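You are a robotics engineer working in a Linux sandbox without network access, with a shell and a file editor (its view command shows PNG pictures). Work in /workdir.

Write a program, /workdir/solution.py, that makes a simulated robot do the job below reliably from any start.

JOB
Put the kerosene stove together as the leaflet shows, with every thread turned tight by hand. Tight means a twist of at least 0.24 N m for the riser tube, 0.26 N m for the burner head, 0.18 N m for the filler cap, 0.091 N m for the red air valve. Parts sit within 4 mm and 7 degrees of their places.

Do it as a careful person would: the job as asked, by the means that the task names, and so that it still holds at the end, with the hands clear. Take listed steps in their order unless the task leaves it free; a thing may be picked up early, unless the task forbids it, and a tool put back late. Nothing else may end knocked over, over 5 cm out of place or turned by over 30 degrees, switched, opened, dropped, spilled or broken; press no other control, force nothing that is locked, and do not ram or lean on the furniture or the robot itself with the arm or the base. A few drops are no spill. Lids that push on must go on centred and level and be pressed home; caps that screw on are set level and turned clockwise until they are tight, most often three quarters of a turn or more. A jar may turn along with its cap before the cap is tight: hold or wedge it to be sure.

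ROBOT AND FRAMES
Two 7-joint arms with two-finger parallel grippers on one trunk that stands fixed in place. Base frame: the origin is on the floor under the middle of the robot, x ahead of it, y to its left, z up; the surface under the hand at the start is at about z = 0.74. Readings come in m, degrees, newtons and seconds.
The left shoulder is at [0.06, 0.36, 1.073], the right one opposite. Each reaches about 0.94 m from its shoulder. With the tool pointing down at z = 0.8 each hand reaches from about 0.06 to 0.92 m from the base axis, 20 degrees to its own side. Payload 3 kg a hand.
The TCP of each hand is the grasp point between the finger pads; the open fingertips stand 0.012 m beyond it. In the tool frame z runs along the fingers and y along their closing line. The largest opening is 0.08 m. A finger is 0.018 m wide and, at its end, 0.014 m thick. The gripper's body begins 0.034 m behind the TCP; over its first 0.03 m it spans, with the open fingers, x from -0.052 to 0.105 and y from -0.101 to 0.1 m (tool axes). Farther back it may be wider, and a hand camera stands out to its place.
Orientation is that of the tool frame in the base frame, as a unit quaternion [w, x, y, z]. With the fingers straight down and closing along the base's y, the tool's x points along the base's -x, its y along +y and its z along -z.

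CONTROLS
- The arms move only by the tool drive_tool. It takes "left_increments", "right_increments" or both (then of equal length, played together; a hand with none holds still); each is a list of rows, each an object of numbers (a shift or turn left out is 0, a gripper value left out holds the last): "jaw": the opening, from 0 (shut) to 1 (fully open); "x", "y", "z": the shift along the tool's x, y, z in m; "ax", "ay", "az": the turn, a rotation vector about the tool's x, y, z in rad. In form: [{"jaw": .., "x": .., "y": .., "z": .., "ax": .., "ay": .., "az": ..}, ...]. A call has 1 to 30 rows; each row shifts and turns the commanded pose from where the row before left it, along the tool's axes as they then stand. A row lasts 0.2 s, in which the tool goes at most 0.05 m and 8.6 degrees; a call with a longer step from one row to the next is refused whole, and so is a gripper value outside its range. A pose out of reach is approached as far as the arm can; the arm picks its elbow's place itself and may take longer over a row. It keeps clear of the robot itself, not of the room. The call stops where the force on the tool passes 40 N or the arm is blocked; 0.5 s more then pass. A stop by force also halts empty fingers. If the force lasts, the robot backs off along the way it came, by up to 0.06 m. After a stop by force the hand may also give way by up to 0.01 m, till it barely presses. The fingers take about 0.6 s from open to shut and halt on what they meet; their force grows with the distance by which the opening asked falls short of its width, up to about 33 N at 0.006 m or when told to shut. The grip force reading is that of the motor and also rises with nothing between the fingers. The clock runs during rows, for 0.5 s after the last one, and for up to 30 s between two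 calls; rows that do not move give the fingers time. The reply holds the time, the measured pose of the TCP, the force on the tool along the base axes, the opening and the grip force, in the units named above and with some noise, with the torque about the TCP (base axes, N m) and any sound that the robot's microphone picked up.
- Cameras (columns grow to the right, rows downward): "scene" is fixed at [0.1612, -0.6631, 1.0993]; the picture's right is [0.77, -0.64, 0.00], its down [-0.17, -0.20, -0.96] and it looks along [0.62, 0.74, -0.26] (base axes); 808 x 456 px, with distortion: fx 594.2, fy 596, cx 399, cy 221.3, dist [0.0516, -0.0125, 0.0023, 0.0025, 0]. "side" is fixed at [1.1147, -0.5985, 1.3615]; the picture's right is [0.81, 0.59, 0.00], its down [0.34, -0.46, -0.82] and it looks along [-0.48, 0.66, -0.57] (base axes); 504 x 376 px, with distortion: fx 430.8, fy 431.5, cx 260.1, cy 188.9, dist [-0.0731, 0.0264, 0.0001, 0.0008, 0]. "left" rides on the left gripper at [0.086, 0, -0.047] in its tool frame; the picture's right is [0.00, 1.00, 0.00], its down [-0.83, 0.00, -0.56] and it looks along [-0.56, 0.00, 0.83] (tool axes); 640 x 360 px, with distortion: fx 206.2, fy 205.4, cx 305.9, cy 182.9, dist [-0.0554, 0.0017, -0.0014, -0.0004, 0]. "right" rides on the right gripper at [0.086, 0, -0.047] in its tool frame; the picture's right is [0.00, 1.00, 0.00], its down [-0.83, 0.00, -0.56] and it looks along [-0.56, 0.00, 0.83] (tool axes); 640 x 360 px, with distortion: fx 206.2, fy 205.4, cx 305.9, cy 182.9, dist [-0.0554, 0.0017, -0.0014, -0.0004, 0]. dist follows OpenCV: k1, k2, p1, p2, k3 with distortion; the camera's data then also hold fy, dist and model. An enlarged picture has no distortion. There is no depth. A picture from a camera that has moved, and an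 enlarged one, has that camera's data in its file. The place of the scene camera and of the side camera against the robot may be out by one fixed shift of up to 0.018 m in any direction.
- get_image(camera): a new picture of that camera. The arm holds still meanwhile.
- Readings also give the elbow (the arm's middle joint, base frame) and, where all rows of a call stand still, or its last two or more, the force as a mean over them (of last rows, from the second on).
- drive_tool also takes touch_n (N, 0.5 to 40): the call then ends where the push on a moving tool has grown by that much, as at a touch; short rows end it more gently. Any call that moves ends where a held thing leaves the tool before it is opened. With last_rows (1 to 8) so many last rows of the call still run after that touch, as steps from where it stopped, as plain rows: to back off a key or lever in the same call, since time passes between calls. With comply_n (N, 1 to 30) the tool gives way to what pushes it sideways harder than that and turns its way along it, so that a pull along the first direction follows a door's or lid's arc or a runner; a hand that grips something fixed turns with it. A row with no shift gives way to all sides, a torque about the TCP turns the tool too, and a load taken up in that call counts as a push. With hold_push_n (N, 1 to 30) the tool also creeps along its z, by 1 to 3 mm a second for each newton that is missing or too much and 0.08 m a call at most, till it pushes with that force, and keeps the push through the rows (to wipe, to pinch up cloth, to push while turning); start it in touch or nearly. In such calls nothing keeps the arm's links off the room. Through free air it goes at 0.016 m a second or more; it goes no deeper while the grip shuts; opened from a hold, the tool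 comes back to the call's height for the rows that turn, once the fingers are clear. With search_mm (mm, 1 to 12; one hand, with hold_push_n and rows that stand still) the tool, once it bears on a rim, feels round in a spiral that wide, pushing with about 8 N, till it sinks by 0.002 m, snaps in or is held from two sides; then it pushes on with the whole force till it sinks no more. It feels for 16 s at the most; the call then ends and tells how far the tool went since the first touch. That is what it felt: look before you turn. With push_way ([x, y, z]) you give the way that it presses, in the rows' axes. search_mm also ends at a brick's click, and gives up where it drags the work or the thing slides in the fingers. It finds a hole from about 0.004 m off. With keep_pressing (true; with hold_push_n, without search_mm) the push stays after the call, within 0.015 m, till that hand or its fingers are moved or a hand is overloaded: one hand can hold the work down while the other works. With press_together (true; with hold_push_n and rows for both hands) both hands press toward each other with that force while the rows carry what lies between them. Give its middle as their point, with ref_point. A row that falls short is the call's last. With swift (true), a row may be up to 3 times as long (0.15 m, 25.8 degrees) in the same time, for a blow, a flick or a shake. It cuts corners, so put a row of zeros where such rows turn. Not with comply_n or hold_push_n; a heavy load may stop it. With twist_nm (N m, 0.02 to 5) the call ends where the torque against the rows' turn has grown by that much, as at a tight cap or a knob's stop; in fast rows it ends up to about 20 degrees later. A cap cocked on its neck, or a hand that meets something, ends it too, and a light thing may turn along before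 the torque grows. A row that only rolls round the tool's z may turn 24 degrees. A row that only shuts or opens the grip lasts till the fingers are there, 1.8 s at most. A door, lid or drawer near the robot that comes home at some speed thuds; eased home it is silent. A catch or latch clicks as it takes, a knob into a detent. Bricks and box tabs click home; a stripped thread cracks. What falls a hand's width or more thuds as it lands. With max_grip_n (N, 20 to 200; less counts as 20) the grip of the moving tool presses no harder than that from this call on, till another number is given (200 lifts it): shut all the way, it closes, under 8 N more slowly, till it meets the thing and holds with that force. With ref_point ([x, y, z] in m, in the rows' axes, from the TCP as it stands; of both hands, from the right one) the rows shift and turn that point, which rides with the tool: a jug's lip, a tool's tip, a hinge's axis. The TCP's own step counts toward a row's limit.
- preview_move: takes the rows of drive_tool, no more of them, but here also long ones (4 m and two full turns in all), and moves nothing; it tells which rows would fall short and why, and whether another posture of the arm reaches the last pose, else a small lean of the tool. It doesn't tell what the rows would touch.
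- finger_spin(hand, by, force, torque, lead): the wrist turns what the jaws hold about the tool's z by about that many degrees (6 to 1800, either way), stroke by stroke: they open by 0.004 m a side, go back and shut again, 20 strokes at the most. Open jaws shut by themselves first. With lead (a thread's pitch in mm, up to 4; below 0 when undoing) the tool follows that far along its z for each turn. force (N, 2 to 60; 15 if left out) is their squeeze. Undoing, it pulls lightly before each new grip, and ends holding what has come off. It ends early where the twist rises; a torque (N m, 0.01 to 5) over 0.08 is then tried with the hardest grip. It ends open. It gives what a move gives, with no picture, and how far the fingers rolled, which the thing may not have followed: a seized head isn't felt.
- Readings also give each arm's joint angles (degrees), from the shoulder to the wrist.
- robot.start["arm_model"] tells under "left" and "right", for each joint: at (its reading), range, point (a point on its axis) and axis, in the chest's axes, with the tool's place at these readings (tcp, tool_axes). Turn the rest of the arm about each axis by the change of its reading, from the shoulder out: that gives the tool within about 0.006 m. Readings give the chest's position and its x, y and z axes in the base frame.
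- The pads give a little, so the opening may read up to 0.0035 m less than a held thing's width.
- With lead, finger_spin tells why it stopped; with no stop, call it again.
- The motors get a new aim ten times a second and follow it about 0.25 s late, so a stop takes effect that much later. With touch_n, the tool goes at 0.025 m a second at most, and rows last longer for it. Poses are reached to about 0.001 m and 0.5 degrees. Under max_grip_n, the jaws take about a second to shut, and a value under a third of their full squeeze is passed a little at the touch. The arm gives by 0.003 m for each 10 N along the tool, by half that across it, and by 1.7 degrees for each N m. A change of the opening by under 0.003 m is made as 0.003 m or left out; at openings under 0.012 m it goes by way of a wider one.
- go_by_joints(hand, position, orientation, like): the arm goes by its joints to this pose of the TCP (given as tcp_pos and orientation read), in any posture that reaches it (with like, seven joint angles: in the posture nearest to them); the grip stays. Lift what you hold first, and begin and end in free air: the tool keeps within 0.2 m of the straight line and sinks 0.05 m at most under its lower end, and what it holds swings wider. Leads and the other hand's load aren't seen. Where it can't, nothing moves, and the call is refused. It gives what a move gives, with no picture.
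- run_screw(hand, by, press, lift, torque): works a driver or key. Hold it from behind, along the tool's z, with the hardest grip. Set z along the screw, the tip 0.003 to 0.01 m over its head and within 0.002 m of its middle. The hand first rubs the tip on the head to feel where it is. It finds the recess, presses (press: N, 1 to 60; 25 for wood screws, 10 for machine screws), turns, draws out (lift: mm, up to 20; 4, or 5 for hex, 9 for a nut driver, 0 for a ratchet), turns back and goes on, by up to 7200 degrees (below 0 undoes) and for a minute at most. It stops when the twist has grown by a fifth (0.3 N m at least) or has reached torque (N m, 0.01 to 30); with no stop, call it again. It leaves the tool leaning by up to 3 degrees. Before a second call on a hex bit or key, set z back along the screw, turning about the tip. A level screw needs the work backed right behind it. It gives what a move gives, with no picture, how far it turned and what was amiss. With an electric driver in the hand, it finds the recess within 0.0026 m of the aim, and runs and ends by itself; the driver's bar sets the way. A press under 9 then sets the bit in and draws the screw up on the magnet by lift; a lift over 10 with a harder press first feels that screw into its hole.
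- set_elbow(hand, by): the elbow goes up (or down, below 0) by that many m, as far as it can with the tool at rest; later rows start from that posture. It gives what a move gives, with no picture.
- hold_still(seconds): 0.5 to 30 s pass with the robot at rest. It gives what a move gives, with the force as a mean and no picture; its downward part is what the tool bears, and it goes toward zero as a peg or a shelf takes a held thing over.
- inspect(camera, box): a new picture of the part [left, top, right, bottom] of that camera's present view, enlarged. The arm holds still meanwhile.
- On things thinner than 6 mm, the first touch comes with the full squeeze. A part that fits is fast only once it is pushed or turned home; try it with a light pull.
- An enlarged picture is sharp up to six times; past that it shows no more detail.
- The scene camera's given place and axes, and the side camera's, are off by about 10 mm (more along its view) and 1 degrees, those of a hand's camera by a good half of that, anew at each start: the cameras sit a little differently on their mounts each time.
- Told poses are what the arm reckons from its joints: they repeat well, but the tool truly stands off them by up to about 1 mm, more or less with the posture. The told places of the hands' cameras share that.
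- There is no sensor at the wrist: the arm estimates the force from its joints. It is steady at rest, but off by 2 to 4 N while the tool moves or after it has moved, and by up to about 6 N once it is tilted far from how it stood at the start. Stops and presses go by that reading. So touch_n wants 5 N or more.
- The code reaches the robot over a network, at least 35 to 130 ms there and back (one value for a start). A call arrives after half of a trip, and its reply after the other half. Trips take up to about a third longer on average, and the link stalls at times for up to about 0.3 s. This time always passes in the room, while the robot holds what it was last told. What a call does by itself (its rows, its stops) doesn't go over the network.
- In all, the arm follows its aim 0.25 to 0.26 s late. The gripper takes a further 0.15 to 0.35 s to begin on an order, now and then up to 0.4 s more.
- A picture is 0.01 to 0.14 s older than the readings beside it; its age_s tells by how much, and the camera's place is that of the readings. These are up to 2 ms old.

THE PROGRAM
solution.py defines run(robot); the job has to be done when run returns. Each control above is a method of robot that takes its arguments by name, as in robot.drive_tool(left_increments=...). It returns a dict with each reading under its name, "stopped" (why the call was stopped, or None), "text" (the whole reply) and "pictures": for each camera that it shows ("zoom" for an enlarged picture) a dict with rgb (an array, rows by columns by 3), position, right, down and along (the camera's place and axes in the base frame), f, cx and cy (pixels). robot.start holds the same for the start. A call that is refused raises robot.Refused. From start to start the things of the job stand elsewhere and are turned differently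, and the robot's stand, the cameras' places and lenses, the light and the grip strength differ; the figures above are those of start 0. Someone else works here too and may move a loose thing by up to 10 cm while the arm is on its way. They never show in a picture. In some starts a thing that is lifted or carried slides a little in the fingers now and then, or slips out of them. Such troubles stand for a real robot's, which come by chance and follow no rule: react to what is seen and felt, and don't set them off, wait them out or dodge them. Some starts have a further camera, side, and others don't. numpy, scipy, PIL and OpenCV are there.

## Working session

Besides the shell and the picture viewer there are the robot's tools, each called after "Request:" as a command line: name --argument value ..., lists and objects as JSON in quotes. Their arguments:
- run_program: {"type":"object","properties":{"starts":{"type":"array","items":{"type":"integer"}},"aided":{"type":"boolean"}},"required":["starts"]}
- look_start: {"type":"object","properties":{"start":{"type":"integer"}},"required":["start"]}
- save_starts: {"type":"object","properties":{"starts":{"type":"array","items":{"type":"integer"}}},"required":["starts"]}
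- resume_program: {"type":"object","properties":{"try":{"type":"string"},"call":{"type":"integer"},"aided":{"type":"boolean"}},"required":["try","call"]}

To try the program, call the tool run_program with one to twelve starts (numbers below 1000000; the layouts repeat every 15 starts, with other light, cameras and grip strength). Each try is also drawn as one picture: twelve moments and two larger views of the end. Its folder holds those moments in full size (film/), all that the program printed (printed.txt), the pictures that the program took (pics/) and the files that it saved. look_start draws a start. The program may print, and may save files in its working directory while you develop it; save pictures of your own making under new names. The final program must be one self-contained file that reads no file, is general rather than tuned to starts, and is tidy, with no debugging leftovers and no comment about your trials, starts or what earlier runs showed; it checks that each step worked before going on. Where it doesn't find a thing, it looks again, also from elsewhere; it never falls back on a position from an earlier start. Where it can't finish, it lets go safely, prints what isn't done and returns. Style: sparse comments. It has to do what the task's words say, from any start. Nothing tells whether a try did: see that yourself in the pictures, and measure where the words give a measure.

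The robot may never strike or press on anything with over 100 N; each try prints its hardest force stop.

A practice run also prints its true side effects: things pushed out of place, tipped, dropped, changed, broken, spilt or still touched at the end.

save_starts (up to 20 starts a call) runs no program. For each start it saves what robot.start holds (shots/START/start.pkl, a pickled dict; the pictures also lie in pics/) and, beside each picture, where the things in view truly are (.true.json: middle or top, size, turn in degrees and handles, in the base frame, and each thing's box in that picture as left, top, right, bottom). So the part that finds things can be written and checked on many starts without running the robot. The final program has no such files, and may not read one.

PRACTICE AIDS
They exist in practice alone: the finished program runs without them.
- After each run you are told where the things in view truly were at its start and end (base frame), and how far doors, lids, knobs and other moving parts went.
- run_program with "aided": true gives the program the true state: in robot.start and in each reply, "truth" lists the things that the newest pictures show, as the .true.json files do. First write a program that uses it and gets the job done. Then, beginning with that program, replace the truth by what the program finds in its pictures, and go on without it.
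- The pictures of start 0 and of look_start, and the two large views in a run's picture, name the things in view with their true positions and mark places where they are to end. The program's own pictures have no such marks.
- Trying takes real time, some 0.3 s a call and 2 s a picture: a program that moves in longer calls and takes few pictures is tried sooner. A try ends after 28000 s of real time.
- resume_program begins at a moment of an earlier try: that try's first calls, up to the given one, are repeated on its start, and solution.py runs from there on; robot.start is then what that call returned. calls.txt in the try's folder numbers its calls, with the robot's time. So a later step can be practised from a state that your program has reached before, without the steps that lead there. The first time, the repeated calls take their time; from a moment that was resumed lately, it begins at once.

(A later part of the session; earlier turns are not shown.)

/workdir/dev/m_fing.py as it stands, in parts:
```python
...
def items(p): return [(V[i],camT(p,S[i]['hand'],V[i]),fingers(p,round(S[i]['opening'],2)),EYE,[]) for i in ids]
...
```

```bash
cd /workdir && cat src/j_order.py; cat dev/rec.py dev/probe.py dev/t_job.py dev/offline.py
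```

```text
# ---------------------------------------------------------------- making room

# seat: the part's pose on its host; depth: how far it goes on or in; travel: how much of that a thread takes
Step = collections.namedtuple('Step', 'part host seat depth travel torque', defaults=[0.0, 0.0])


def leaflet_steps(w):
    return [
        Step(w.strainer, w.tank, NECK @ lift(-14 * MM), 14 * MM),
        Step(w.filler_cap, w.tank, NECK @ lift(-11.2 * MM), 20 * MM, 4.6 * MM, 0.18),
        Step(w.valve, w.filler_cap, lift(24 * MM), 8 * MM, 2.8 * MM, 0.091),
        Step(w.plunger, w.tank, PUMP @ lift(-32 * MM), 32 * MM),
        Step(w.riser, w.tank, BOSS, 11 * MM, 4.9 * MM, 0.24),
        Step(w.cup, w.riser, lift(26.2 * MM), 15 * MM),
        Step(w.burner, w.riser, lift(29.1 * MM), 12 * MM, 3.8 * MM, 0.26),
        Step(w.inner_cap, w.burner, lift(50 * MM), 10 * MM),
        Step(w.outer_cap, w.burner, lift(44 * MM), 21 * MM),
        Step(w.guard, w.burner, lift(33 * MM), 38 * MM),
        *(Step(leg, w.tank, socket @ lift(-28 * MM), 28 * MM) for leg, socket in zip(w.legs, SOCKETS)),
        Step(w.ring, w.tank, lift(201 * MM), 9 * MM),
    ]


def levelled(T):
    return pose([*T[:2, 3], TABLE]) @ spin(heading(T[:3, 0]))


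class Workshop(Cell):
    """Brings parts within reach, and moves aside what is in the hand's way."""

    def __init__(self, robot):
        super().__init__(robot)
        self.steps = {step.part: step for step in leaflet_steps(self.world)}
        self.block_home = None

    def seat(self, step):
        host = step.host
        return (host.T if host.fitted or host is self.world.tank else self.seat(self.steps[host])) @ step.seat

    def seat_site(self, step, relief):
        seat = self.seat(step) @ lift(step.travel)
        return Site([seat @ spin(a) for a in TURNS[::8 if step.part is self.world.ring else 1]], relief, seat[:3, 2])

    def foreseen(self, part, *skip):
        """The relief as it will be when the part's turn comes."""
        earlier = list(itertools.takewhile(lambda t: t is not part, self.steps))
        stove = [apply(self.seat(self.steps[t]), t.model.cloud) for t in earlier]
        return Relief(np.concatenate([self.world.cloud(part, *earlier, *skip), *stove]))

    def pick(self, part, relief, goal=None):
        return cheapest(transfers(self.arms.values(), part, Site(spun(part, part.T), relief), goal))

    def spots(self, thing, room, count=12):
        """Free places on the table, the handiest first."""
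        world, radius = self.world, thing.model.radius
        cloud = np.r_[world.cloud(thing), room[room[:, 2] < TABLE + 2 * radius + 0.03], self.block_way()]
        points = grid([0.2, 0.6, 0], 0.015) + [0.72, 0, TABLE]
        gap, tall_gap = (cKDTree(c[:, :2]).query(points[:, :2])[0] for c in (cloud, cloud[cloud[:, 2] > TABLE + 0.05]))
        inset = world.inset(points) - radius
        far = np.sort([np.maximum(norm(points[:, :2] - a.chain.shoulder[:2]) - 0.73, 0) for a in self.arms.values()], 0)
        cost = (3 * np.maximum(0.05 + radius - gap, 0) + 1.5 * np.maximum(0.14 - tall_gap, 0) + 3 * np.maximum(0.05 - inset, 0)
                + 3 * far[0] + 0.25 * np.minimum(far[1], 0.15) + 0.15 * norm(points - thing.middle))
        cost[(gap < radius + 0.012) | (inset < 0.015)] = np.inf
        for _ in range(count):
            if np.isfinite(cost.min()):
                yield points[cost.argmin()]
                cost[norm(points - points[cost.argmin()]) < 0.06] = np.inf

    def relay(self, part, room=np.zeros((0, 3))):
        """Puts the part elsewhere on the table, as well placed for its step as can be."""
        arms, now, later = self.arms.values(), Relief(self.world.cloud(part)), self.foreseen(part)
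        source, seat = Site(spun(part, part.T), now), self.seat_site(self.steps[part], later)
        options = []
        for spot, rest in itertools.product(self.spots(part, room), part.rests):
            tipping = part.model.tipping if rest[2, 2] > 0.99 else 45 * DEG
            if rest[2, 2] < min(part.T[2, 2], 0) - 0.3 or tipping < 5 * DEG:
                continue
            onward = np.array([t.cost for t in transfers(arms, part, Site(resting(part, rest, spot), later), seat)])
            alike = len(onward) if rest[2, 2] > 0.99 and not part.model.folds else 2
            onward = np.minimum(onward.reshape(-1, alike).min(1).repeat(alike), 12 - 2 * rest[2, 2])
            tilts = [t for t in np.array([0, 10, -10, 20, -20]) * DEG
                     if not t or abs(t) < tipping / 2 and abs(rest[2, 2] - part.T[2, 2]) > 0.2]
            goal = Site([T for t in tilts for T in resting(part, rest, spot, t)], now,
                        costs=np.concatenate([onward + 3 * abs(t) for t in tilts]))
            options.append(cheapest(transfers(arms, part, source, goal)))
            if sum(bool(o) and o.cost < 9 for o in options) >= 3:
                break
        transfer = cheapest(options)
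        if not transfer:
            raise Mishap(f'there is no place to put the {part.name}')
        self.take(part, transfer)
        self.move(shifted(self.arm.T, EZ * 0.03), 0.01)
        self.set_down(transfer.goal, transfer.place)

    def put_away(self):
        """Lays what the hand holds on the table."""
        part, grasp = self.held, self.grasp._replace(G=inv(self.grip))
        relief, spots = Relief(self.world.cloud(part)), list(self.spots(part, np.zeros((0, 3)), 6))
        for tilt in np.array([0, 10, -10, 20, -20, 35, -35]) * DEG:
            rests = [r for r in part.rests if r[2, 2] < 0.99 or part.model.tipping > max(2 * abs(tilt), 5 * DEG)]
            poses = [T for spot in spots for rest in rests for T in resting(part, rest, spot, tilt)]
            if poses:
                costs, q = Site(poses, relief, costs=np.array([1 - T[2, 2] for T in poses])).rate(self.arm, [grasp])
                if np.isfinite(costs.min()):
                    return self.set_down(poses[costs.argmin()], q[0, costs.argmin()])
        raise Mishap(f'there is no place to put the {part.name}')

    def make_way(self, part, room=np.zeros((0, 3)), depth=0):
        """Moves aside whatever keeps the hands from the part, and keeps it out of `room` too."""
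        world = self.world
        if self.pick(part, Relief(world.cloud(part))):
            return
        small = sorted((t for t in world.known(part) if t in self.steps and not t.base), key=lambda t: -norm(t.middle - part.middle))
        big = [world.block] + [world.tank] * (not world.riser.fitted)
        blockers = [t for t in big + small if t not in (part, part.base) and norm(t.middle - part.middle) < 0.45]
        pick = lambda ignored: self.pick(part, Relief(world.cloud(part, *world.group(*ignored))))
        transfer = depth < 2 and pick(blockers)
        if not transfer:
            raise Mishap(f'the {part.name} cannot be reached')
        for thing in list(blockers):
            harder = pick([t for t in blockers if t is not thing])
            if harder:
                transfer = harder
                blockers.remove(thing)
        dbg('make way', part.name, [t.name for t in blockers])  #D
        room = np.r_[room, room_for(transfer)]
        for thing in reversed(blockers):
            if thing in big:
                self.shift(thing, room, part)
            else:
                self.make_way(thing, room, depth + 1)
                self.relay(thing, room)

    def unfit(self, poses):
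        """How far each of the tank's poses is from one in which it stands firm with its threads and sockets in reach."""
        points = np.array([T[:3, 3] for T in (BOSS, NECK, PUMP @ lift(0.03), *SOCKETS)])
        points = points @ poses[:, :3, :3].transpose(0, 2, 1) + poses[:, None, :3, 3]
        far = np.min([norm(points[..., :2] - a.chain.shoulder[:2]) for a in self.arms.values()], 0)
        beyond = far - [0.775, 0.775, 0.81, 0.85, 0.85, 0.85]
        return np.maximum(beyond.max(1), (0.012 - self.world.inset(points[:, 3:])).max(1))

    def block_way(self):
        """Points on the table that the block passes on its way home."""
        if self.block_home is None or self.world.block.T is None:
            return np.zeros((0, 3))
        foot = BLOCK.cloud[BLOCK.cloud[:, 2] < MM]
        return underside(np.concatenate([apply(T, foot) for T in between(self.world.block.T, self.block_home, 8)]))

    def shift(self, thing, room=np.zeros((0, 3)), spare=None, home=None):
        """Drags the tank or the block out of `room`, or home. Parts in its way are moved first, except the one to spare."""
        world, group, start = self.world, self.world.group(thing), levelled(thing.T)
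        around, reach, turns = (start, 0.3, (0, -15, 15, -35, 35)) if home is None else (home, 0.016, (0, -8, 8))
        goals = np.concatenate([shifted([around @ spin(a * DEG)] * len(shifts), shifts)
                                for shifts in [grid([0.7 * reach, reach, 0], min(reach, 0.015))] for a in turns])
        costs = norm((goals - around)[:, :3, 3]) + 0.06 * norm((goals - around)[:, :3, 0])
        if thing is world.tank:
            costs += 0.6 * np.abs(goals[:, 1, 3]) + np.where(self.unfit(goals) < -0.01, 0, np.inf)
            room = np.r_[room, self.block_way()]
        else:
            costs += 4 * np.maximum(0.02 - np.min([world.inset(goals @ [x, 0, 0, 1]) for x in (-0.1, 0.1)], 0), 0)
        shape = Relief(np.concatenate([apply(start @ inv(thing.T) @ t.T, t.model.cloud) for t in group]))

        def hits(poses, points, berth):
            points = np.maximum(points, [-np.inf, -np.inf, TABLE + BERTHS[berth] + MM])
            return shape.gaps(start @ inv(poses), points, [berth])[0] < 0 if len(points) else np.zeros(len(poses), bool)

        loose = [t for t in world.known(spare) if t in self.steps and not t.base]
        fixed, feet = underside(world.cloud(*group, *loose)), [underside(apply(t.T, t.model.cloud)) for t in loose]
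        usable = np.flatnonzero(np.isfinite(costs))
        usable = usable[~hits(goals[usable], np.r_[room, fixed], 4 if home is None else 2)]
        options = []
        for k in usable[costs[usable].argsort()][:900:1 + len(usable) // 900]:
            way = between(start, goals[k], int(norm(apply(goals[k] - start, thing.model.corners)).max() / 0.01) + 1)
            if not hits(way[1:], fixed, 2).any():
                met = [t for t, foot in zip(loose, feet) if hits(way[1:], foot, 2).any() or hits(way[-1:], foot, 4).any()]
                options.append((costs[k] + 0.2 * len(met), k, way, met))
        for _, k, way, met in sorted(options, key=lambda o: o[:2])[:120:3]:
            relief = Relief(world.cloud(*group, *met))
            source = Site([thing.T], Relief(world.cloud(thing, *met)))
            transfer = cheapest(transfers(self.arms.values(), thing, source, Site(way[-1:], relief)))
            if transfer and relief.hand_gap(way @ transfer.grasp.G, transfer.grasp.width + 2 * MM).min() > -MM:
                break
        else:
            raise Mishap(f'the {thing.name} cannot be moved aside')
        dbg('shift', thing.name, start[:2, 3] / MM, way[-1][:2, 3] / MM, round(heading((inv(start) @ way[-1])[:3, 0]) / DEG), [t.name for t in met])  #D
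        swept = underside(np.concatenate([apply(T, thing.model.cloud) for T in way]))
        for part in met:
            self.make_way(part, np.r_[room, swept], 1)
            self.relay(part, np.r_[room, swept])
        if thing is world.block and self.block_home is None:
            self.block_home = start
        self.drag(thing, transfer)

    def prepare(self):
        """While the tank is still bare: stands it within reach, and fetches the parts that the stove would shut in."""
        world = self.world
        for _ in range(10):
            self.survey(world.things[1:])
            loose = [t for t in self.steps if not t.fitted]
            shut_in = next((t for t in loose if not self.pick(t, self.foreseen(t, world.block, *loose))), None)
            if self.unfit(world.tank.T[None])[0] > 0 or not world.tank.T[2, 2] > np.cos(2.5 * DEG):
                self.shift(world.tank)
            elif shut_in and self.pick(shut_in, Relief(world.cloud(shut_in))):
                self.relay(shut_in)
            elif shut_in:
                self.make_way(shut_in)
            else:
                return


# dev: log and overlays
import pickle, time, os, re
np.set_printoptions(precision=2,suppress=True,linewidth=200,legacy='1.25')
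CALLS=[0]; CLOCK=[0]; T0=time.time(); NV=[0]
_call=Arm.call
def _count(self,control,**k):
    r=_call(self,control,**k); CALLS[0]+=1; CLOCK[0]=r.get('clock',CLOCK[0]); return r
Arm.call=_count
def dbg(*a,view=None):
    tag=''
    if view:
        v,things,others=view; NV[0]+=1; tag=f'[v{NV[0]}]'; os.makedirs('v',exist_ok=True)
        im=(255*(v.rgb[:,:,::-1]/255.)**0.75).astype('uint8')
        for m,T in things:
            for u,w in outline(v,m,T,others,7)[1]: cv2.circle(im,(int(round(u*4)),int(round(w*4))),4,(255,0,255),-1,cv2.LINE_AA,2)
        cv2.imwrite(f'v/{NV[0]}.jpg',im)
        with open(f'v/{NV[0]}.pkl','wb') as f: pickle.dump(dict(rgb=v.rgb,T=v.T,tool=v.tool,f=v.f,c=v.c,dist=v.dist,tone=v.table_tone,things=[T for m,T in things],others=[(MODELNAME(m),T) for m,T in others],name=MODELNAME(things[0][0]),opening=OPEN[0]),f)
    with open('log.txt','a') as f: print(re.sub(r' +',' ',' '.join(map(str,(f'#{CALLS[0]} {CLOCK[0]:.0f}s/{time.time()-T0:.0f}',*a,tag)))).replace('[ ','[').replace('array',''),file=f)
MODELNAME=lambda m: next((k for k,v in globals().items() if v is m),None)
OPEN=[0]
_view=Arm.view
def _rec(self,p): OPEN[0]=self.opening; return _view(self,p)
Arm.view=_rec


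def _probe(self, *a):
    pass
Job.probe = _probe
_drive=Arm.call
def _stops(self,control,**k):
    r=_drive(self,control,**k); s=r.get('stopped')
    extra=[l for l in r['text'].split('\n') if re.search('sound|crack|thud|click|heard',l,re.I)]
    if extra or s and not re.search('torque grew|force on the tool changed',s): dbg('STOP',control,s,*extra)
    return r
Arm.call=_stops
def save(job,tag):
    w=job.world; os.makedirs('ck',exist_ok=True)
    st=dict(tag=tag,things=[(t.local,t.base and t.base.name,t.certainty) for t in w.things],top=w.top,tight=[t.name for t in job.tight],home=job.block_home,arm=job.arm.side,out=[a.side for a in job.out],
            arms={s:(a.mount,a.table_tone,a.offset,a.lens) for s,a in job.arms.items()},readings={k:v for k,v in job.arm.readings.items() if k not in('pictures','truth')},calls=CALLS[0])
    pickle.dump(st,open(f'ck/{CALLS[0]}.pkl','wb')); dbg('CHECKPOINT',tag)
_p = Job.persist
def _persist(s,task,*a,tries=0):
    if not s.held: save(s,task.__name__+' '+(a[0].part.name if a and isinstance(a[0],Step) else ''))
    return _p(s,task,*a,tries=min(tries or 9,TRIES))
TRIES=3
Job.persist=_persist
_t=Job.tighten
def _tighten(s,step): save(s,'tighten '+step.part.name); return _t(s,step)
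Job.tighten=_tighten
def load(robot,path):
    st=pickle.load(open(path,'rb')); CALLS[0]=st['calls']
    real=robot.start
    class Proxy:
        start=dict(st['readings'],pictures={s:v[3] for s,v in st['arms'].items()})
        def __getattr__(self,k): return getattr(robot,k)
    job=Job(Proxy()); w=job.world; by={t.name:t for t in w.things}
    for t,(local,base,c) in zip(w.things,st['things']): t.local,t.base,t.certainty=local,by.get(base),c
    w.top=st['top']; w.leaflet_views=[None]*4; job.tight={by[n] for n in st['tight']}; job.block_home=st['home']
    job.arm=job.arms[st['arm']]; job.out={job.arms[s] for s in st['out']}
    for s,(m,tone,off,_) in st['arms'].items(): a=job.arms[s]; a.mount,a.table_tone,a.offset=m,tone,off
    return job
def resume(robot,path,last=None):
    job=load(robot,path)
    for step in job.steps.values():
        if not job.done(step) and not job.persist(job.carry_out,step) or step.part.name==last: break
    else:
        if job.block_home is not None: job.persist(job.return_block)
        job.persist(job.park)
    print([s.part.name for s in job.steps.values() if not job.done(s)])
exec(open('/workdir/dev/offline.py').read())
LOG=[]
def dbg(*a,**k):
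    if a[0] in('make way','shift','MISHAP'): LOG.append(' '.join(str(x.round().astype(int).tolist() if isinstance(x,np.ndarray) else x) for x in a).replace("'",''))
print=lambda *a,_p=print,**k: _p(*a,**k) if k else None
def goto(self,q):
    arm=self.arm; load=apply(self.grip,self.held.model.cloud) if self.held else np.zeros((1,3))
    route(arm,q,Relief(self.world.cloud(self.held)),load); put(arm,q)
def put(arm,q):
    T=arm.chain.forward(q[None])[0][0]; r=arm.readings
    r[f'{arm.side}_joint angles']=q/DEG; r[f'{arm.side}_tcp_pos']=T[:3,3]; r[f'{arm.side}_orientation']=np.roll(Rotation.from_matrix(T[:3,:3]).as_quat(),1)
def amove(arm,goal,*a,**k):
    q,ok=arm.chain.follow(goal[None],arm.q[None]); put(arm,q[0])
Arm.move=amove; Arm.calibrate=lambda a:True
def jaw(arm,o): arm.readings[f'{arm.side}_opening']=o
Arm.jaw=jaw
def take(self,thing,tr):
    self.use(tr.arm); thing.T=tr.source; g=tr.source@tr.grasp.G
    self.reach(shifted(g,backing(g)*STAND_OFF),tr.pick); put(tr.arm,tr.pick); tr.arm.jaw(tr.grasp.width)
    thing.attach(None); self.held,self.grasp,self.width,self.grip=thing,tr.grasp,tr.grasp.width,inv(tr.grasp.G); self.last=tr
def release(self,T):
    self.arm.move(T@inv(self.grip)); self.held.T=T; self.held=None; self.arm.jaw(ajar(self.width)); self.arm.move(shifted(self.arm.T,backing(self.arm.T)*STAND_OFF))
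def set_down(self,goal,near):
    t=self.held; self.reach(shifted(goal@inv(self.grip),EZ*.03),near); release(self,goal)
    rest=min(t.rests,key=lambda T:abs(np.arccos(T[2,2])-np.arccos(np.clip(t.T[2,2],-1,1))))
    up=unit(t.T[2,:3]*[1,1,0] if abs(rest[2,2])<.99 else EX)*norm(rest[2,:2])+EZ*rest[2,2]
    T=turned(t.T,swing(t.T[:3,:3]@up,EZ),t.T[:3,3]); t.T=pose([*T[:2,3],TABLE+rest[2,3]],T[:3,:3])
    LOG.append(f'relay {t.name} {self.arm.side[0]}{self.last.cost:.1f} to {goal[:2,3].round(2)} tilt {np.arccos(np.clip(goal[2,2],-1,1))/DEG:.0f}')
def drag(self,thing,tr): self.take(thing,tr); release(self,tr.goal)
def place(self,step):
    tr=self.fetch(step); self.reach(tr.goal@lift(step.depth+.03)@inv(self.grip),tr.place); release(self,tr.goal@lift(-step.travel)); step.part.attach(self.world.tank)
    if tr.cost>1.5: LOG.append(f'({step.part.name} {tr.cost:.1f}/{tr.grasp.pitch/DEG:.0f})')
def tighten(self,step):
    p,s=self.plan_strokes(step); self.use(p.arm); self.reach(shifted(p.source@p.grasp.G,EZ*.045),p.pick); self.tight.add(step.part)
    if s<3: LOG.append(f'({step.part.name} stroke {s/DEG:.0f})')
Cell.travel=goto; Cell.take=take; Cell.set_down=set_down; Cell.drag=drag; Job.place=place; Job.tighten=tighten; Cell.survey=lambda *a:None
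_p=Job.persist; Job.persist=lambda s,*a,tries=0:_p(s,*a,tries=2)
if __name__=='__main__':
  for n in map(int,sys.argv[1:]):
    job=make_job(n%15,n//15); t0=time.time(); LOG.clear()
    if n%15==6: job.world.tank.T=turned(job.world.tank.T,-EY*5*DEG,np.array([.551,0,.754]))
    job.work()
    print(n,'OK' if all(map(job.done,job.steps.values())) else 'FAILED',round(time.time()-t0),'; '.join(LOG),flush=True)
exec(open('/workdir/tools/lib.py').read())
import time
NAMES={'stove tank':'tank','fuel strainer':'strainer','pump plunger':'plunger','copper spirit cup':'cup','inner flame cap':'inner_cap','outer flame cap':'outer_cap','wind guard':'guard','pan ring':'ring','filler cap':'filler_cap','red air valve':'valve','riser tube':'riser','burner head':'burner'}
def truth(s):
    out={}
    for f in glob.glob(f'/workdir/shots/{s}/pics/*.true.json'):
        for t in json.load(open(f))['things']: out[(t['name'],tuple(t['centre']))]=t
    return list(out.values())
class FakeRobot:
    def __init__(s,n): s.start=pickle.load(open(f'/workdir/shots/{n}/start.pkl','rb'))
def make_job(n,seed=0):
    rng=np.random.default_rng(seed*100+n)
    job=Job(FakeRobot(n)); w=job.world; tr=truth(n)
    for t in tr:
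        if t['name'] in NAMES:
            th=getattr(w,NAMES[t['name']]); m=th.model
            rest=min(th.rests,key=lambda T:abs(np.arccos(np.clip(T[2,2],-1,1))/DEG-t['tilt']))
            T=spin(t['yaw']*DEG if t['tilt']<20 else rng.uniform(0,6.28))@rest
            th.T=shifted(T,(np.array(t['centre'])-apply(T,(m.low+m.high)/2))*[1,1,0]+EZ*TABLE)
    legs=[t for t in tr if t['name']=='stove leg']; a=legs[0]['yaw']*DEG
    p=np.mean([t['centre'] for t in legs],0)
    if len(legs)<3: print('legs missing',n)
    w.block.T=pose([*(p+bearing(a)*0.055)[:2],TABLE])@spin(a)
    for l,s in zip(w.legs,SLOTS): l.T=w.block.T@s
    w.leaflet.T=pose([0.975,0.05,TABLE])
    w.top=np.array([(0.551,-.65),(0.551,.65),(1.25,.65),(1.25,-.65)])
    for t in w.things:
        if t.T is None: print('missing',n,t.name)
    return job
```

```bash
cd /workdir && cat > tools/final.sh <<'EOF'
#!/bin/bash
cd /workdir; cat src/*.py | grep -v '#D$' > solution.py; python3 -m py_compile solution.py && rm -rf __pycache__ && wc -l solution.py; grep -n "dbg\|probe" solution.py
EOF
chmod +x tools/final.sh; cat tools/log.sh tools/montage.py tools/lib.py tools/par.sh; ls runs | tail -8; tools/log.sh 019_start14 . 200 | tail -40
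```

```text
#!/bin/bash
# log.sh run pattern
grep -E "$2" runs/$1/log.txt | sed -E 's/stopped in row [0-9]+ \((left|right) hand\): the (torque|force).*/STOP/; s/\/[0-9]+ / /; s/ \[v([0-9]+)\]/ v\1/; s/ [0-9]+s / /' | cut -c1-${3:-150}
import sys,cv2,numpy as np
def mont(paths,cols,scale=1.0,out='view/m.png',labels=None):
    ims=[cv2.imread(p) if isinstance(p,str) else p for p in paths]
    ims=[cv2.resize(i,None,fx=scale,fy=scale,interpolation=cv2.INTER_AREA if scale<1 else cv2.INTER_CUBIC) for i in ims]
    h=max(i.shape[0] for i in ims);w=max(i.shape[1] for i in ims)
    rows=(len(ims)+cols-1)//cols
    M=np.zeros((rows*h,cols*w,3),np.uint8)
    for k,i in enumerate(ims):
        r,c=divmod(k,cols);M[r*h:r*h+i.shape[0],c*w:c*w+i.shape[1]]=i
        t=labels[k] if labels else (paths[k][-28:] if isinstance(paths[k],str) else str(k))
        cv2.putText(M,t,(c*w+3,r*h+14),0,0.45,(0,255,255),1)
    cv2.imwrite(out,M)
if __name__=='__main__':
    mont(sys.argv[4:],int(sys.argv[2]),float(sys.argv[3]),sys.argv[1])
import pickle,sys,os,glob,json
sys.path.insert(0,'/workdir/tools')
from montage import mont
def load_src(g,upto='z'):
    for f in sorted(glob.glob('/workdir/src/*.py')):
        if os.path.basename(f)[0]<=upto: exec(compile(open(f).read(),f,'exec'),g)
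load_src(globals(),os.environ.get('UPTO','y'))
np.set_printoptions(precision=2,suppress=True,linewidth=170)
def shots(run):
    S=pickle.load(open(f'{run}/shots.pkl','rb'))
    for s in S:
        if s['rgb'].ndim<3: s['rgb']=cv2.imdecode(s['rgb'],1)
    return S
def overlay(view,things,others=(),k=1,crop=None,gamma=0.75,spacing=4):
    im=(255*(view.rgb[:,:,::-1]/255.)**gamma).astype('uint8')
    im=cv2.resize(im,None,fx=k,fy=k,interpolation=cv2.INTER_CUBIC); allp=[]
    for i,(m,T) in enumerate(things):
        _,px,_=outline(view,m,T,[t for j,t in enumerate(things) if j!=i]+list(others),spacing); allp.append(px)
        for u,v in (px+0.5)*k-0.5: cv2.circle(im,(int(round(u*4)),int(round(v*4))),4,[(255,0,255),(0,255,0),(0,255,255)][i%3],-1,cv2.LINE_AA,2)
    if crop:
        px=allp[0]
        if len(px)==0: return cv2.resize(im,(crop,crop))
        c=((px.min(0)+px.max(0))/2+0.5)*k; w=int(np.ptp(px,axis=0).max()*k*1.15)+8
        im=cv2.resize(cv2.getRectSubPix(im,(w,w),(float(c[0]),float(c[1]))),(crop,crop),interpolation=cv2.INTER_AREA)
    return im
def cropped(view,things,size=380,others=(),gamma=0.75):
    _,px,_=outline(view,*things[0])
    k=1 if len(px)==0 else float(np.clip(size/(np.ptp(px,axis=0).max()*1.15+4),0.5,6))
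    return overlay(view,things,others,k,size,gamma,spacing=max(1.5,9/k))
def param_fit(items,p,sig,widths=(4,3,2,1.3,1,1),say=True):
    """items(p) -> list of (view, camT, model, T, others); p dict of params; sig dict of prior sigmas"""
    keys=list(sig); p0=dict(p); p=dict(p)
    def geom(p,fix=None):
        out=[]
        for n,(view,camT,model,T,others) in enumerate(items(p)):
            view.T=camT
            step=fix[n][0] if fix else 4*view.pixel_size(apply(T,model.solids[0].centre))
            P,tg,ow,keep=model.edges(apply(inv(T),view.eye),step)
            P=apply(T,P); px=view.project(P)
            if fix:
                out.append(px[fix[n][1]] if len(px)==len(fix[n][1]) else None); continue
            keep=keep&view.inside(px)
            keep[keep]=~hidden(P[keep]+0.15e-3*ow[keep]@T[:3,:3].T,view.eye,[(model,T),*others])
            al=unit(view.project(P[keep]+1e-4*tg[keep]@T[:3,:3].T)-px[keep])
            out.append((step,keep,px[keep],al[:,::-1]*[1,-1],view))
        return out
    for w in widths:
        G=geom(p); cr=[g[4].crossings(g[2],g[3],3*w+1) if len(g[2]) else (np.zeros((0,3)),)*2 for g in G]
        off=np.concatenate([c[0] for c in cr]); st=np.concatenate([c[1] for c in cr]); J=[]
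        for k in keys:
            e=sig[k]*1e-4; q=dict(p); q[k]+=e
            J.append(np.concatenate([((a-g[2])*g[3]).sum(1)/e if a is not None else np.zeros(len(g[2])) for a,g in zip(geom(q,G),G)]))
        J=np.array(J).T; K=np.diag([1/sig[k]**2 for k in keys]); dr=np.array([p[k]-p0[k] for k in keys]); x=np.zeros(len(keys))
        for _ in range(6):
            L=st*np.exp(-.5*((off-(J@x)[:,None])/w)**2); L/=L.sum(1,keepdims=True)+.25
            H=.3/w**2*(J.T*L.sum(1))@J+K; x=np.linalg.solve(H,.3/w**2*J.T@(L*off).sum(1)-K@dr)
        for k,d in zip(keys,x): p[k]+=d
    sd=np.sqrt(np.diag(np.linalg.inv(H)))
    qs=[(c[1]*np.exp(-.5*(c[0]/1.2)**2)).max(1).mean() if len(c[0]) else 0 for c in cr]
    if say: print(', '.join(f'{k}={p[k]:.2f}'+(f'({s:.1f})' if s>0.15 else '') for k,s in zip(keys,sd))); print('q',np.array(qs))
    geom(p)
    return p
def shots2(run):
    run=run if '/' in str(run) else glob.glob(f'/workdir/runs/{int(run):03d}_*')[0]
    S=[]
    with open(f'{run}/shots.pk','rb') as f:
        while True:
            try: S.append(pickle.load(f))
            except EOFError: break
    for s in S: s['rgb']=cv2.imdecode(s['rgb'],1)
    return S
dbg=lambda *a,**k: print(*a)
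#!/bin/bash
# par.sh script args...: runs the script on two cores, half of the arguments each
export OMP_NUM_THREADS=1 OPENBLAS_NUM_THREADS=1; s=$1; shift; A=(); B=(); i=0
for x in "$@"; do if ((i++%2)); then B+=($x); else A+=($x); fi; done
timeout ${TMO:-550} python3 $s "${A[@]}" > /tmp/a.txt 2>&1 & timeout ${TMO:-550} python3 $s "${B[@]}" > /tmp/b.txt 2>&1; wait; cat /tmp/a.txt /tmp/b.txt
017_start14
018_start14
018_start2
018_start5
019_start14
019_start17
019_start2
019_start29
#189 true [110, 167] 
#192 twist 1 0.0 [0.1 -0.8 1.5] 0.03 32.2 STOP
#193 true [110, 167] 
#196 twist 1 0.0 [-1.8 0.6 1.3] -0.04 32.0 STOP
#197 true [110, 167] 
#293 PROBE filler cap 0:110/167/-150:0.21:31.7 -4:112/167/-150:-0.06:31.4 -8:116/167/-150:-0.25:31.4 -12:120/167/-150:-0.17:31.4 -16:124/167/-150:0.01:31.4 -20:128/167/-150:0.07:31.4 -24:132/167/-150:
#295 CHECKPOINT carry_out air valve 
#295 take air valve left 6.42 pitch 90 [0. 10.2 13.5] lean 0 0 goal [622.15 435. 745.78] 90 
#302 measure air valve 0.52 0.92 [-1.92 0.63 1.82] [628.28 320.23 746.09] v19
#307 at grasp [0.41 -0.35 -1.07] [-0.1 -0.2 2.6] 
#313 table -0.7 [-0.7 -0.3 3.4] 
#314 gripped 27.0 27.7 40.5 [-0.6 -0.6 3.6] 
#319 in hand air valve 0.42 0.42 [1.29 0.09 -1.1 ] [-0. 1.82 0. ] v20
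#321 set down -1.3 [-0.4 -0.2 1.1] 
#326 measure air valve 0.47 0.93 [1.07 -1.82 0.64] [623.48 433.43 746.32] v21
#326 take air valve left 2.56 pitch 50 [0. 11.05 12.56] lean 39 50 goal [794.29 133. 856.7 ] 0 
#333 measure air valve 0.5 0.94 [0.88 0.1 0.15] [624.36 433.59 746.39] v22
#335 at grasp [0.07 -0.36 0.25] [1.8 0.4 3.4] 
#337 table -0.5 [1.2 1.1 3. ] 
#338 gripped 26.5 27.7 39.9 [1.3 1.2 2.9] 
#345 in hand air valve 0.5 0.5 [0.22 -0.1 -0.02] [0.47 0.15 -0.56] v23
#347 tank 0.42 [-2.7 1.41 -0.67] [-0.22 0.27 -1.77] [740.67 118.19 738.95] v24
#347 host filler cap 0.5 [0.75 -0.68 0.18] [0.02 -0.35 0. ] v25
#352 above [0.17 -0.75 0.18] [-0.3 -1.3 0.4] 
#354 inserted -0.3 [-0.15 -0.25 -0.34] [0.5 -1.8 0.6] STOP
#359 fitted air valve 0.52 0.86 [0.06 0.25 2.48] 1.1 in tank [-47.79 -26.34 116.51] v26
#359 CHECKPOINT tighten air valve 
#359 tighten air valve left 0.68 180 [0. 0. 12.7] 
#366 tank 0.52 [1.19 0.29 0.28] [0.45 -0.28 -2.07] [741.85 118.47 739.24] v27
#367 fitted air valve 0.2 0.72 [1.37 -0.97 2.8 ] 7.1 in tank [-46.5 -27.56 116.83] v28
#367 MISHAP the air valve is not on its thread 
#382 blob [1110.06 267.59] 1849 None 
#422 blob [1141.06 -122.55] 764 None 
#423 blob [1220.86 -118.24] 79 None 
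#424 blob [1218.67 -146.82] 37 None 
#444 MISHAP the air valve is not to be seen 
#458 blob [1145.36 -119.52] 797 None 
#459 blob [1217.85 -144.92] 26 None 
#499 blob [1111.06 267.33] 1830 None 
#519 MISHAP the air valve is not to be seen 
```

```bash
cd /workdir && python3 tools/montage.py view/m.png 3 0.8 runs/019_start14/v/{26,27,28}.jpg runs/019_start29/v/{26,27,28}.jpg && python3 -c "
import cv2;print(cv2.imread('view/m.png').shape)"
```

```text
(572, 1536, 3)
```

View /workdir/view/m.png

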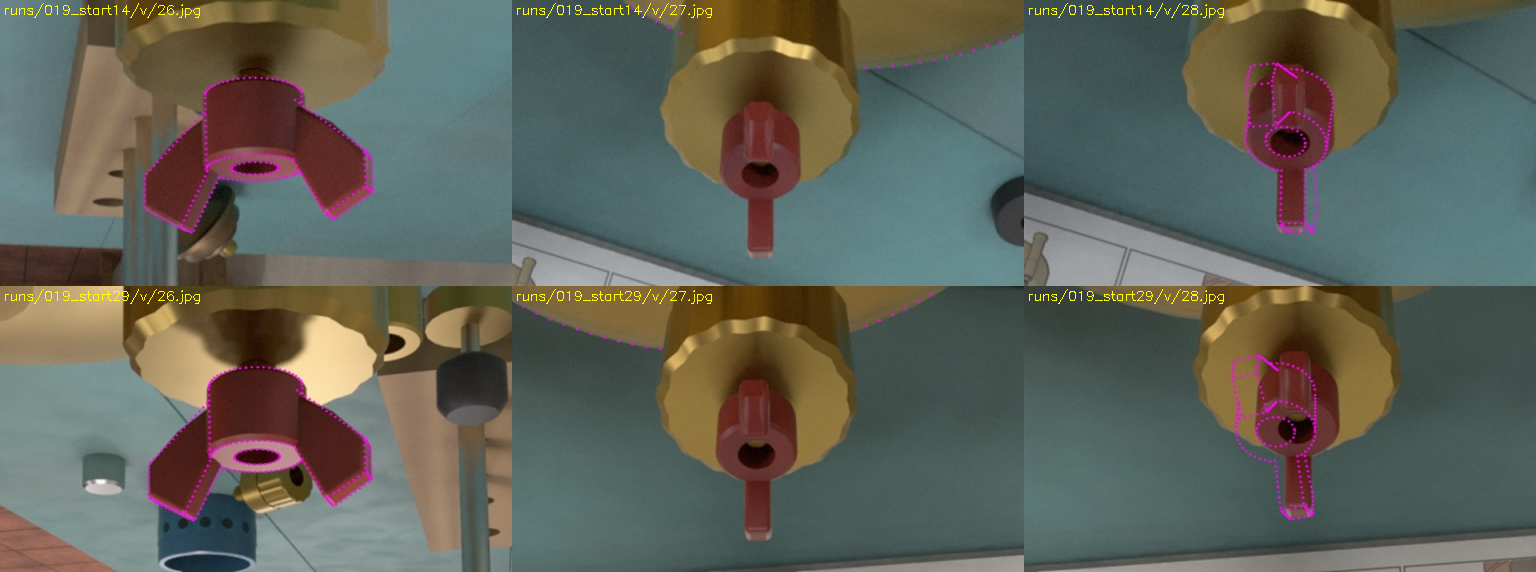

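```bash
cd /workdir && cat dev/e7.py; for r in 018_start2 018_start5; do echo $r; awk '/tighten air valve/,/carry_out plunger/' runs/$r/log.txt | grep -E "twist|fitted" | sed -E 's/.*twist (-?[0-9]+) .*torque.*/\1!/; s/.*twist (-?[0-9]+) .*/\1/; s/.*fitted air valve ([0-9.]+) [0-9.]+ \[ ?[-0-9.]+ [-0-9.]+ ([-0-9.]+).*/[h\2]/' | tr '\n' ' '; echo; done; grep -h "in hand" runs/018*/log.txt | awk '{print}' | sed -E 's/.*in hand //' | cut -c1-90 | head -70 | awk 'NR%3==0'
```

```text
TRUE={'filler cap':'filler cap','air valve':'red air valve','riser tube':'riser tube','burner head':'burner head'}
def true_yaw(job,*names):
    tr=job.arm.call('get_image',camera=job.arm.side)['truth']; tr=tr['things'] if isinstance(tr,dict) else tr
    return [next((round(t['yaw']) for t in tr if t['name']==n),None) for n in names]
CUR=[None]
_tw=Job.twist
def _twist(s,*a,**k):
    r=_tw(s,*a,**k); dbg('   true',true_yaw(s,TRUE[CUR[0].part.name],'stove tank')); return r
Job.twist=_twist
_th=Job.turn_home
def _home(s,step,stroke):
    CUR[0]=step; dbg('   true0',true_yaw(s,TRUE[step.part.name],'stove tank')); return _th(s,step,stroke)
Job.turn_home=_home
def _probe(s,step,stalled,first):
    if not stalled: return
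    arm=s.arm; axis=step.part.T[:3,3]; valve=step.part is s.world.valve
    went=(heading(first[:3,0])-heading(arm.T[:3,0])+0.2)%(2*np.pi)-0.2
    arm.jaw(0.04 if valve else arm.opening+0.012)
    back=(np.pi if went>100*DEG else 0) if valve else went-45*DEG
    for _ in range(2): arm.move(turned(arm.T,EZ*back/2,axis),turn=20*DEG)
    arm.jaw(0); total=0; out=[]
    for d,n in [(0,1)]+[(-4,1)]*12+[(4,1)]*30+[(20,3)]*3:
        a=arm.T; arm.drive(rows_to(a,turned(a,-EZ*d*DEG/n,axis),0.01,np.pi,apply(inv(a),axis))*n+pause(2)); total+=wrap(heading(a[:3,0])-heading(arm.T[:3,0]))/DEG
        tq=arm.read('wrist_torque')[2]; y=true_yaw(s,TRUE[step.part.name],'stove tank','filler cap' if valve else 'riser tube')
        out.append(f'{total:.0f}:{y[0]}/{y[1]}/{y[2]}:{tq:.2f}:{arm.opening/MM:.1f}')
    dbg('PROBE',step.part.name,*out)
    arm.jaw(0.04 if valve else arm.opening+0.012); arm.move(shifted(arm.T,EZ*0.05)); raise StopIteration
Job.probe=_probe
def run(robot):
    job=Job(robot); w=job.world
    for arm in job.arms.values(): arm.calibrate()
    job.persist(job.survey,w.things,4)
    for part in (w.filler_cap,w.valve) if w.plunger.T[1,3]>-0.06 or abs(w.plunger.T[1,3]+0.107)<0.02 and w.filler_cap.T is not None and LONG else (w.riser,w.cup,w.burner):
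        try: job.persist(job.carry_out,job.steps[part])
        except StopIteration: job.tight.add(part)
LONG=False
018_start2
[h3.16] 180 [h2.55] 42! 30 [h2.13] 180 [h1.54] 180 [h1.17] 157! 23 [h0.96] 73! 29 [h0.62] 180 [h0.38] 4! 25! 3! 3! 1! [h0.26] 
018_start5
[h2.26] 102! 30 [h2.01] 180 [h1.76] 180 [h1.34] 180 [h0.64] 49! 23! 30 [h0.49] 19! 30 [h0.27] 180 [h0.65] 60! 4! 4! 2! [h-0.16] 
air valve 0.42 0.42 [1.26 0.1 -1.41] [0. 1.62 0.05] [v27]
riser tube 0.48 0.48 [0.72 -0.02 -0.26] [0. 0.3 0.01] [v61]
spirit cup 0.51 0.51 [-0.03 -0.08 -0.49] [-0.07 -0.04 -0. ] [v87]
outer flame cap 0.68 0.68 [0.17 -0.04 -0.45] [-0.11 0.11 -0. ] [v118]
leg 2 0.62 0.62 [-2.29 0.3 0.46] [-0.17 -0.79 0.06] [v132]
strainer 0.62 0.62 [0.7 0.04 -0.26] [-0.08 0.11 -0.01] [v2]
air valve 0.44 0.44 [-1.44 -0.01 1.16] [0.27 -0.73 -0.47] [v29]
riser tube 0.52 0.52 [-0.03 -0.01 -0.29] [-0.13 -1.49 0.1 ] [v59]
inner flame cap 0.7 0.69 [-0.14 0. -0.3 ] [0.17 -0.29 0. ] [v105]
leg 1 0.52 0.38 [-0.93 -0.77 -2.71] [0.3 -1.12 0.18] [v120]
pan ring 0.52 0.52 [0.58 -0.03 1.25] [-0.88 0.36 0.34] [v132]
air valve 0.53 0.53 [-1.15 0.01 1.59] [0.15 -0.77 -0.18] [v29]
riser tube 0.61 0.61 [0.38 -0.01 -0.53] [-0. 0.08 0. ] [v59]
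inner flame cap 0.82 0.82 [0.53 -0. -0.07] [0.05 -0.28 0. ] [v112]
leg 1 0.63 0.63 [-1.46 0.43 -0.98] [-0.2 -0.93 -0. ] [v127]
pan ring 0.28 0.67 [0.59 0.46 5.85] [-3.25 0.31 1.03] [v139]
```

```bash
cd /workdir && cat tools/sub.py; grep -h "fitted" runs/018*/log.txt | sed -E 's/.*fitted //; s/ in tank.*//' | python3 -c "
import sys,re,collections,numpy as np
D=collections.defaultdict(list)
for l in sys.stdin:
    m=re.match(r'([a-z ]+?)( \d)? (0\.\d+) ([01]\.\d+) \[(.*)\] (.*)',l); D[m[1]].append([float(m[3]),float(m[4]),*map(float,m[5].split()),float(m[6])])
np.set_printoptions(precision=2,suppress=True)
for k,v in D.items(): v=np.array(v); print(k,len(v),v.min(0),v.max(0))
"; grep -h " tank 0" runs/018*/log.txt | sed -E 's/.* tank //' | python3 -c "
import sys,re,numpy as np
v=np.array([list(map(float,re.findall(r'-?\d+\.\d*',l)))[:7] for l in sys.stdin]); np.set_printoptions(precision=2,suppress=True); print(len(v),v.min(0),v.max(0),v.std(0))"
```

```text
def sub(f,a,b):
    f='/workdir/src/'+f; s=open(f).read(); assert s.count(a)==1,(f,s.count(a),a); open(f,'w').write(s.replace(a,b))
strainer 3 [ 0.78  0.3  -0.16 -0.37 -0.21  0.2 ] [0.85 0.7  0.75 0.23 0.26 0.7 ]
filler cap 27 [ 0.35  0.73 -0.65 -0.1   0.09  0.1 ] [0.57 0.94 0.33 0.41 5.09 0.6 ]
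air valve 32 [ 0.33  0.56 -0.89 -0.92 -0.16  0.4 ] [0.61 0.85 0.91 0.5  3.82 1.9 ]
plunger 3 [ 0.42  0.85  1.13 -0.14 -0.76  0.1 ] [ 0.6   0.9   1.27  0.07 -0.4   0.3 ]
riser tube 29 [ 0.41  0.72 -0.35 -0.38 -2.86  0.1 ] [0.61 0.93 0.26 0.39 2.39 1.1 ]
spirit cup 3 [ 0.51  0.73 -0.42 -0.44 -0.89  0.7 ] [ 0.52  0.77  0.74 -0.13 -0.43  0.9 ]
burner head 27 [ 0.45  0.77 -0.4  -0.17 -0.63  0.3 ] [0.81 0.92 0.43 0.55 3.6  1.  ]
inner flame cap 3 [ 0.66  0.7  -0.07 -0.33  0.17  0.3 ] [0.72 0.78 0.64 1.02 0.43 0.4 ]
outer flame cap 3 [ 0.51  0.74 -0.81 -0.46  0.14  0.1 ] [0.75 0.81 0.57 0.19 0.19 0.7 ]
wind guard 3 [ 0.62  0.61 -0.88  0.02 -0.04  0.2 ] [0.71 0.73 0.8  0.74 0.22 0.4 ]
leg 9 [ 0.57  0.56 -0.93 -0.55 -1.56  0.  ] [0.78 0.79 0.48 0.75 0.77 0.8 ]
pan ring 3 [ 0.58  0.73 -0.75 -0.62  0.8   0.2 ] [0.69 0.78 0.05 0.3  1.63 0.2 ]
147 [  0.4   -2.3   -1.6   -1.74  -0.53  -0.68 -34.6 ] [  0.72   2.54   2.04   2.83   1.04 690.09   0.54] [ 0.06  0.6   0.53  0.55  0.16 78.28  2.87]
```

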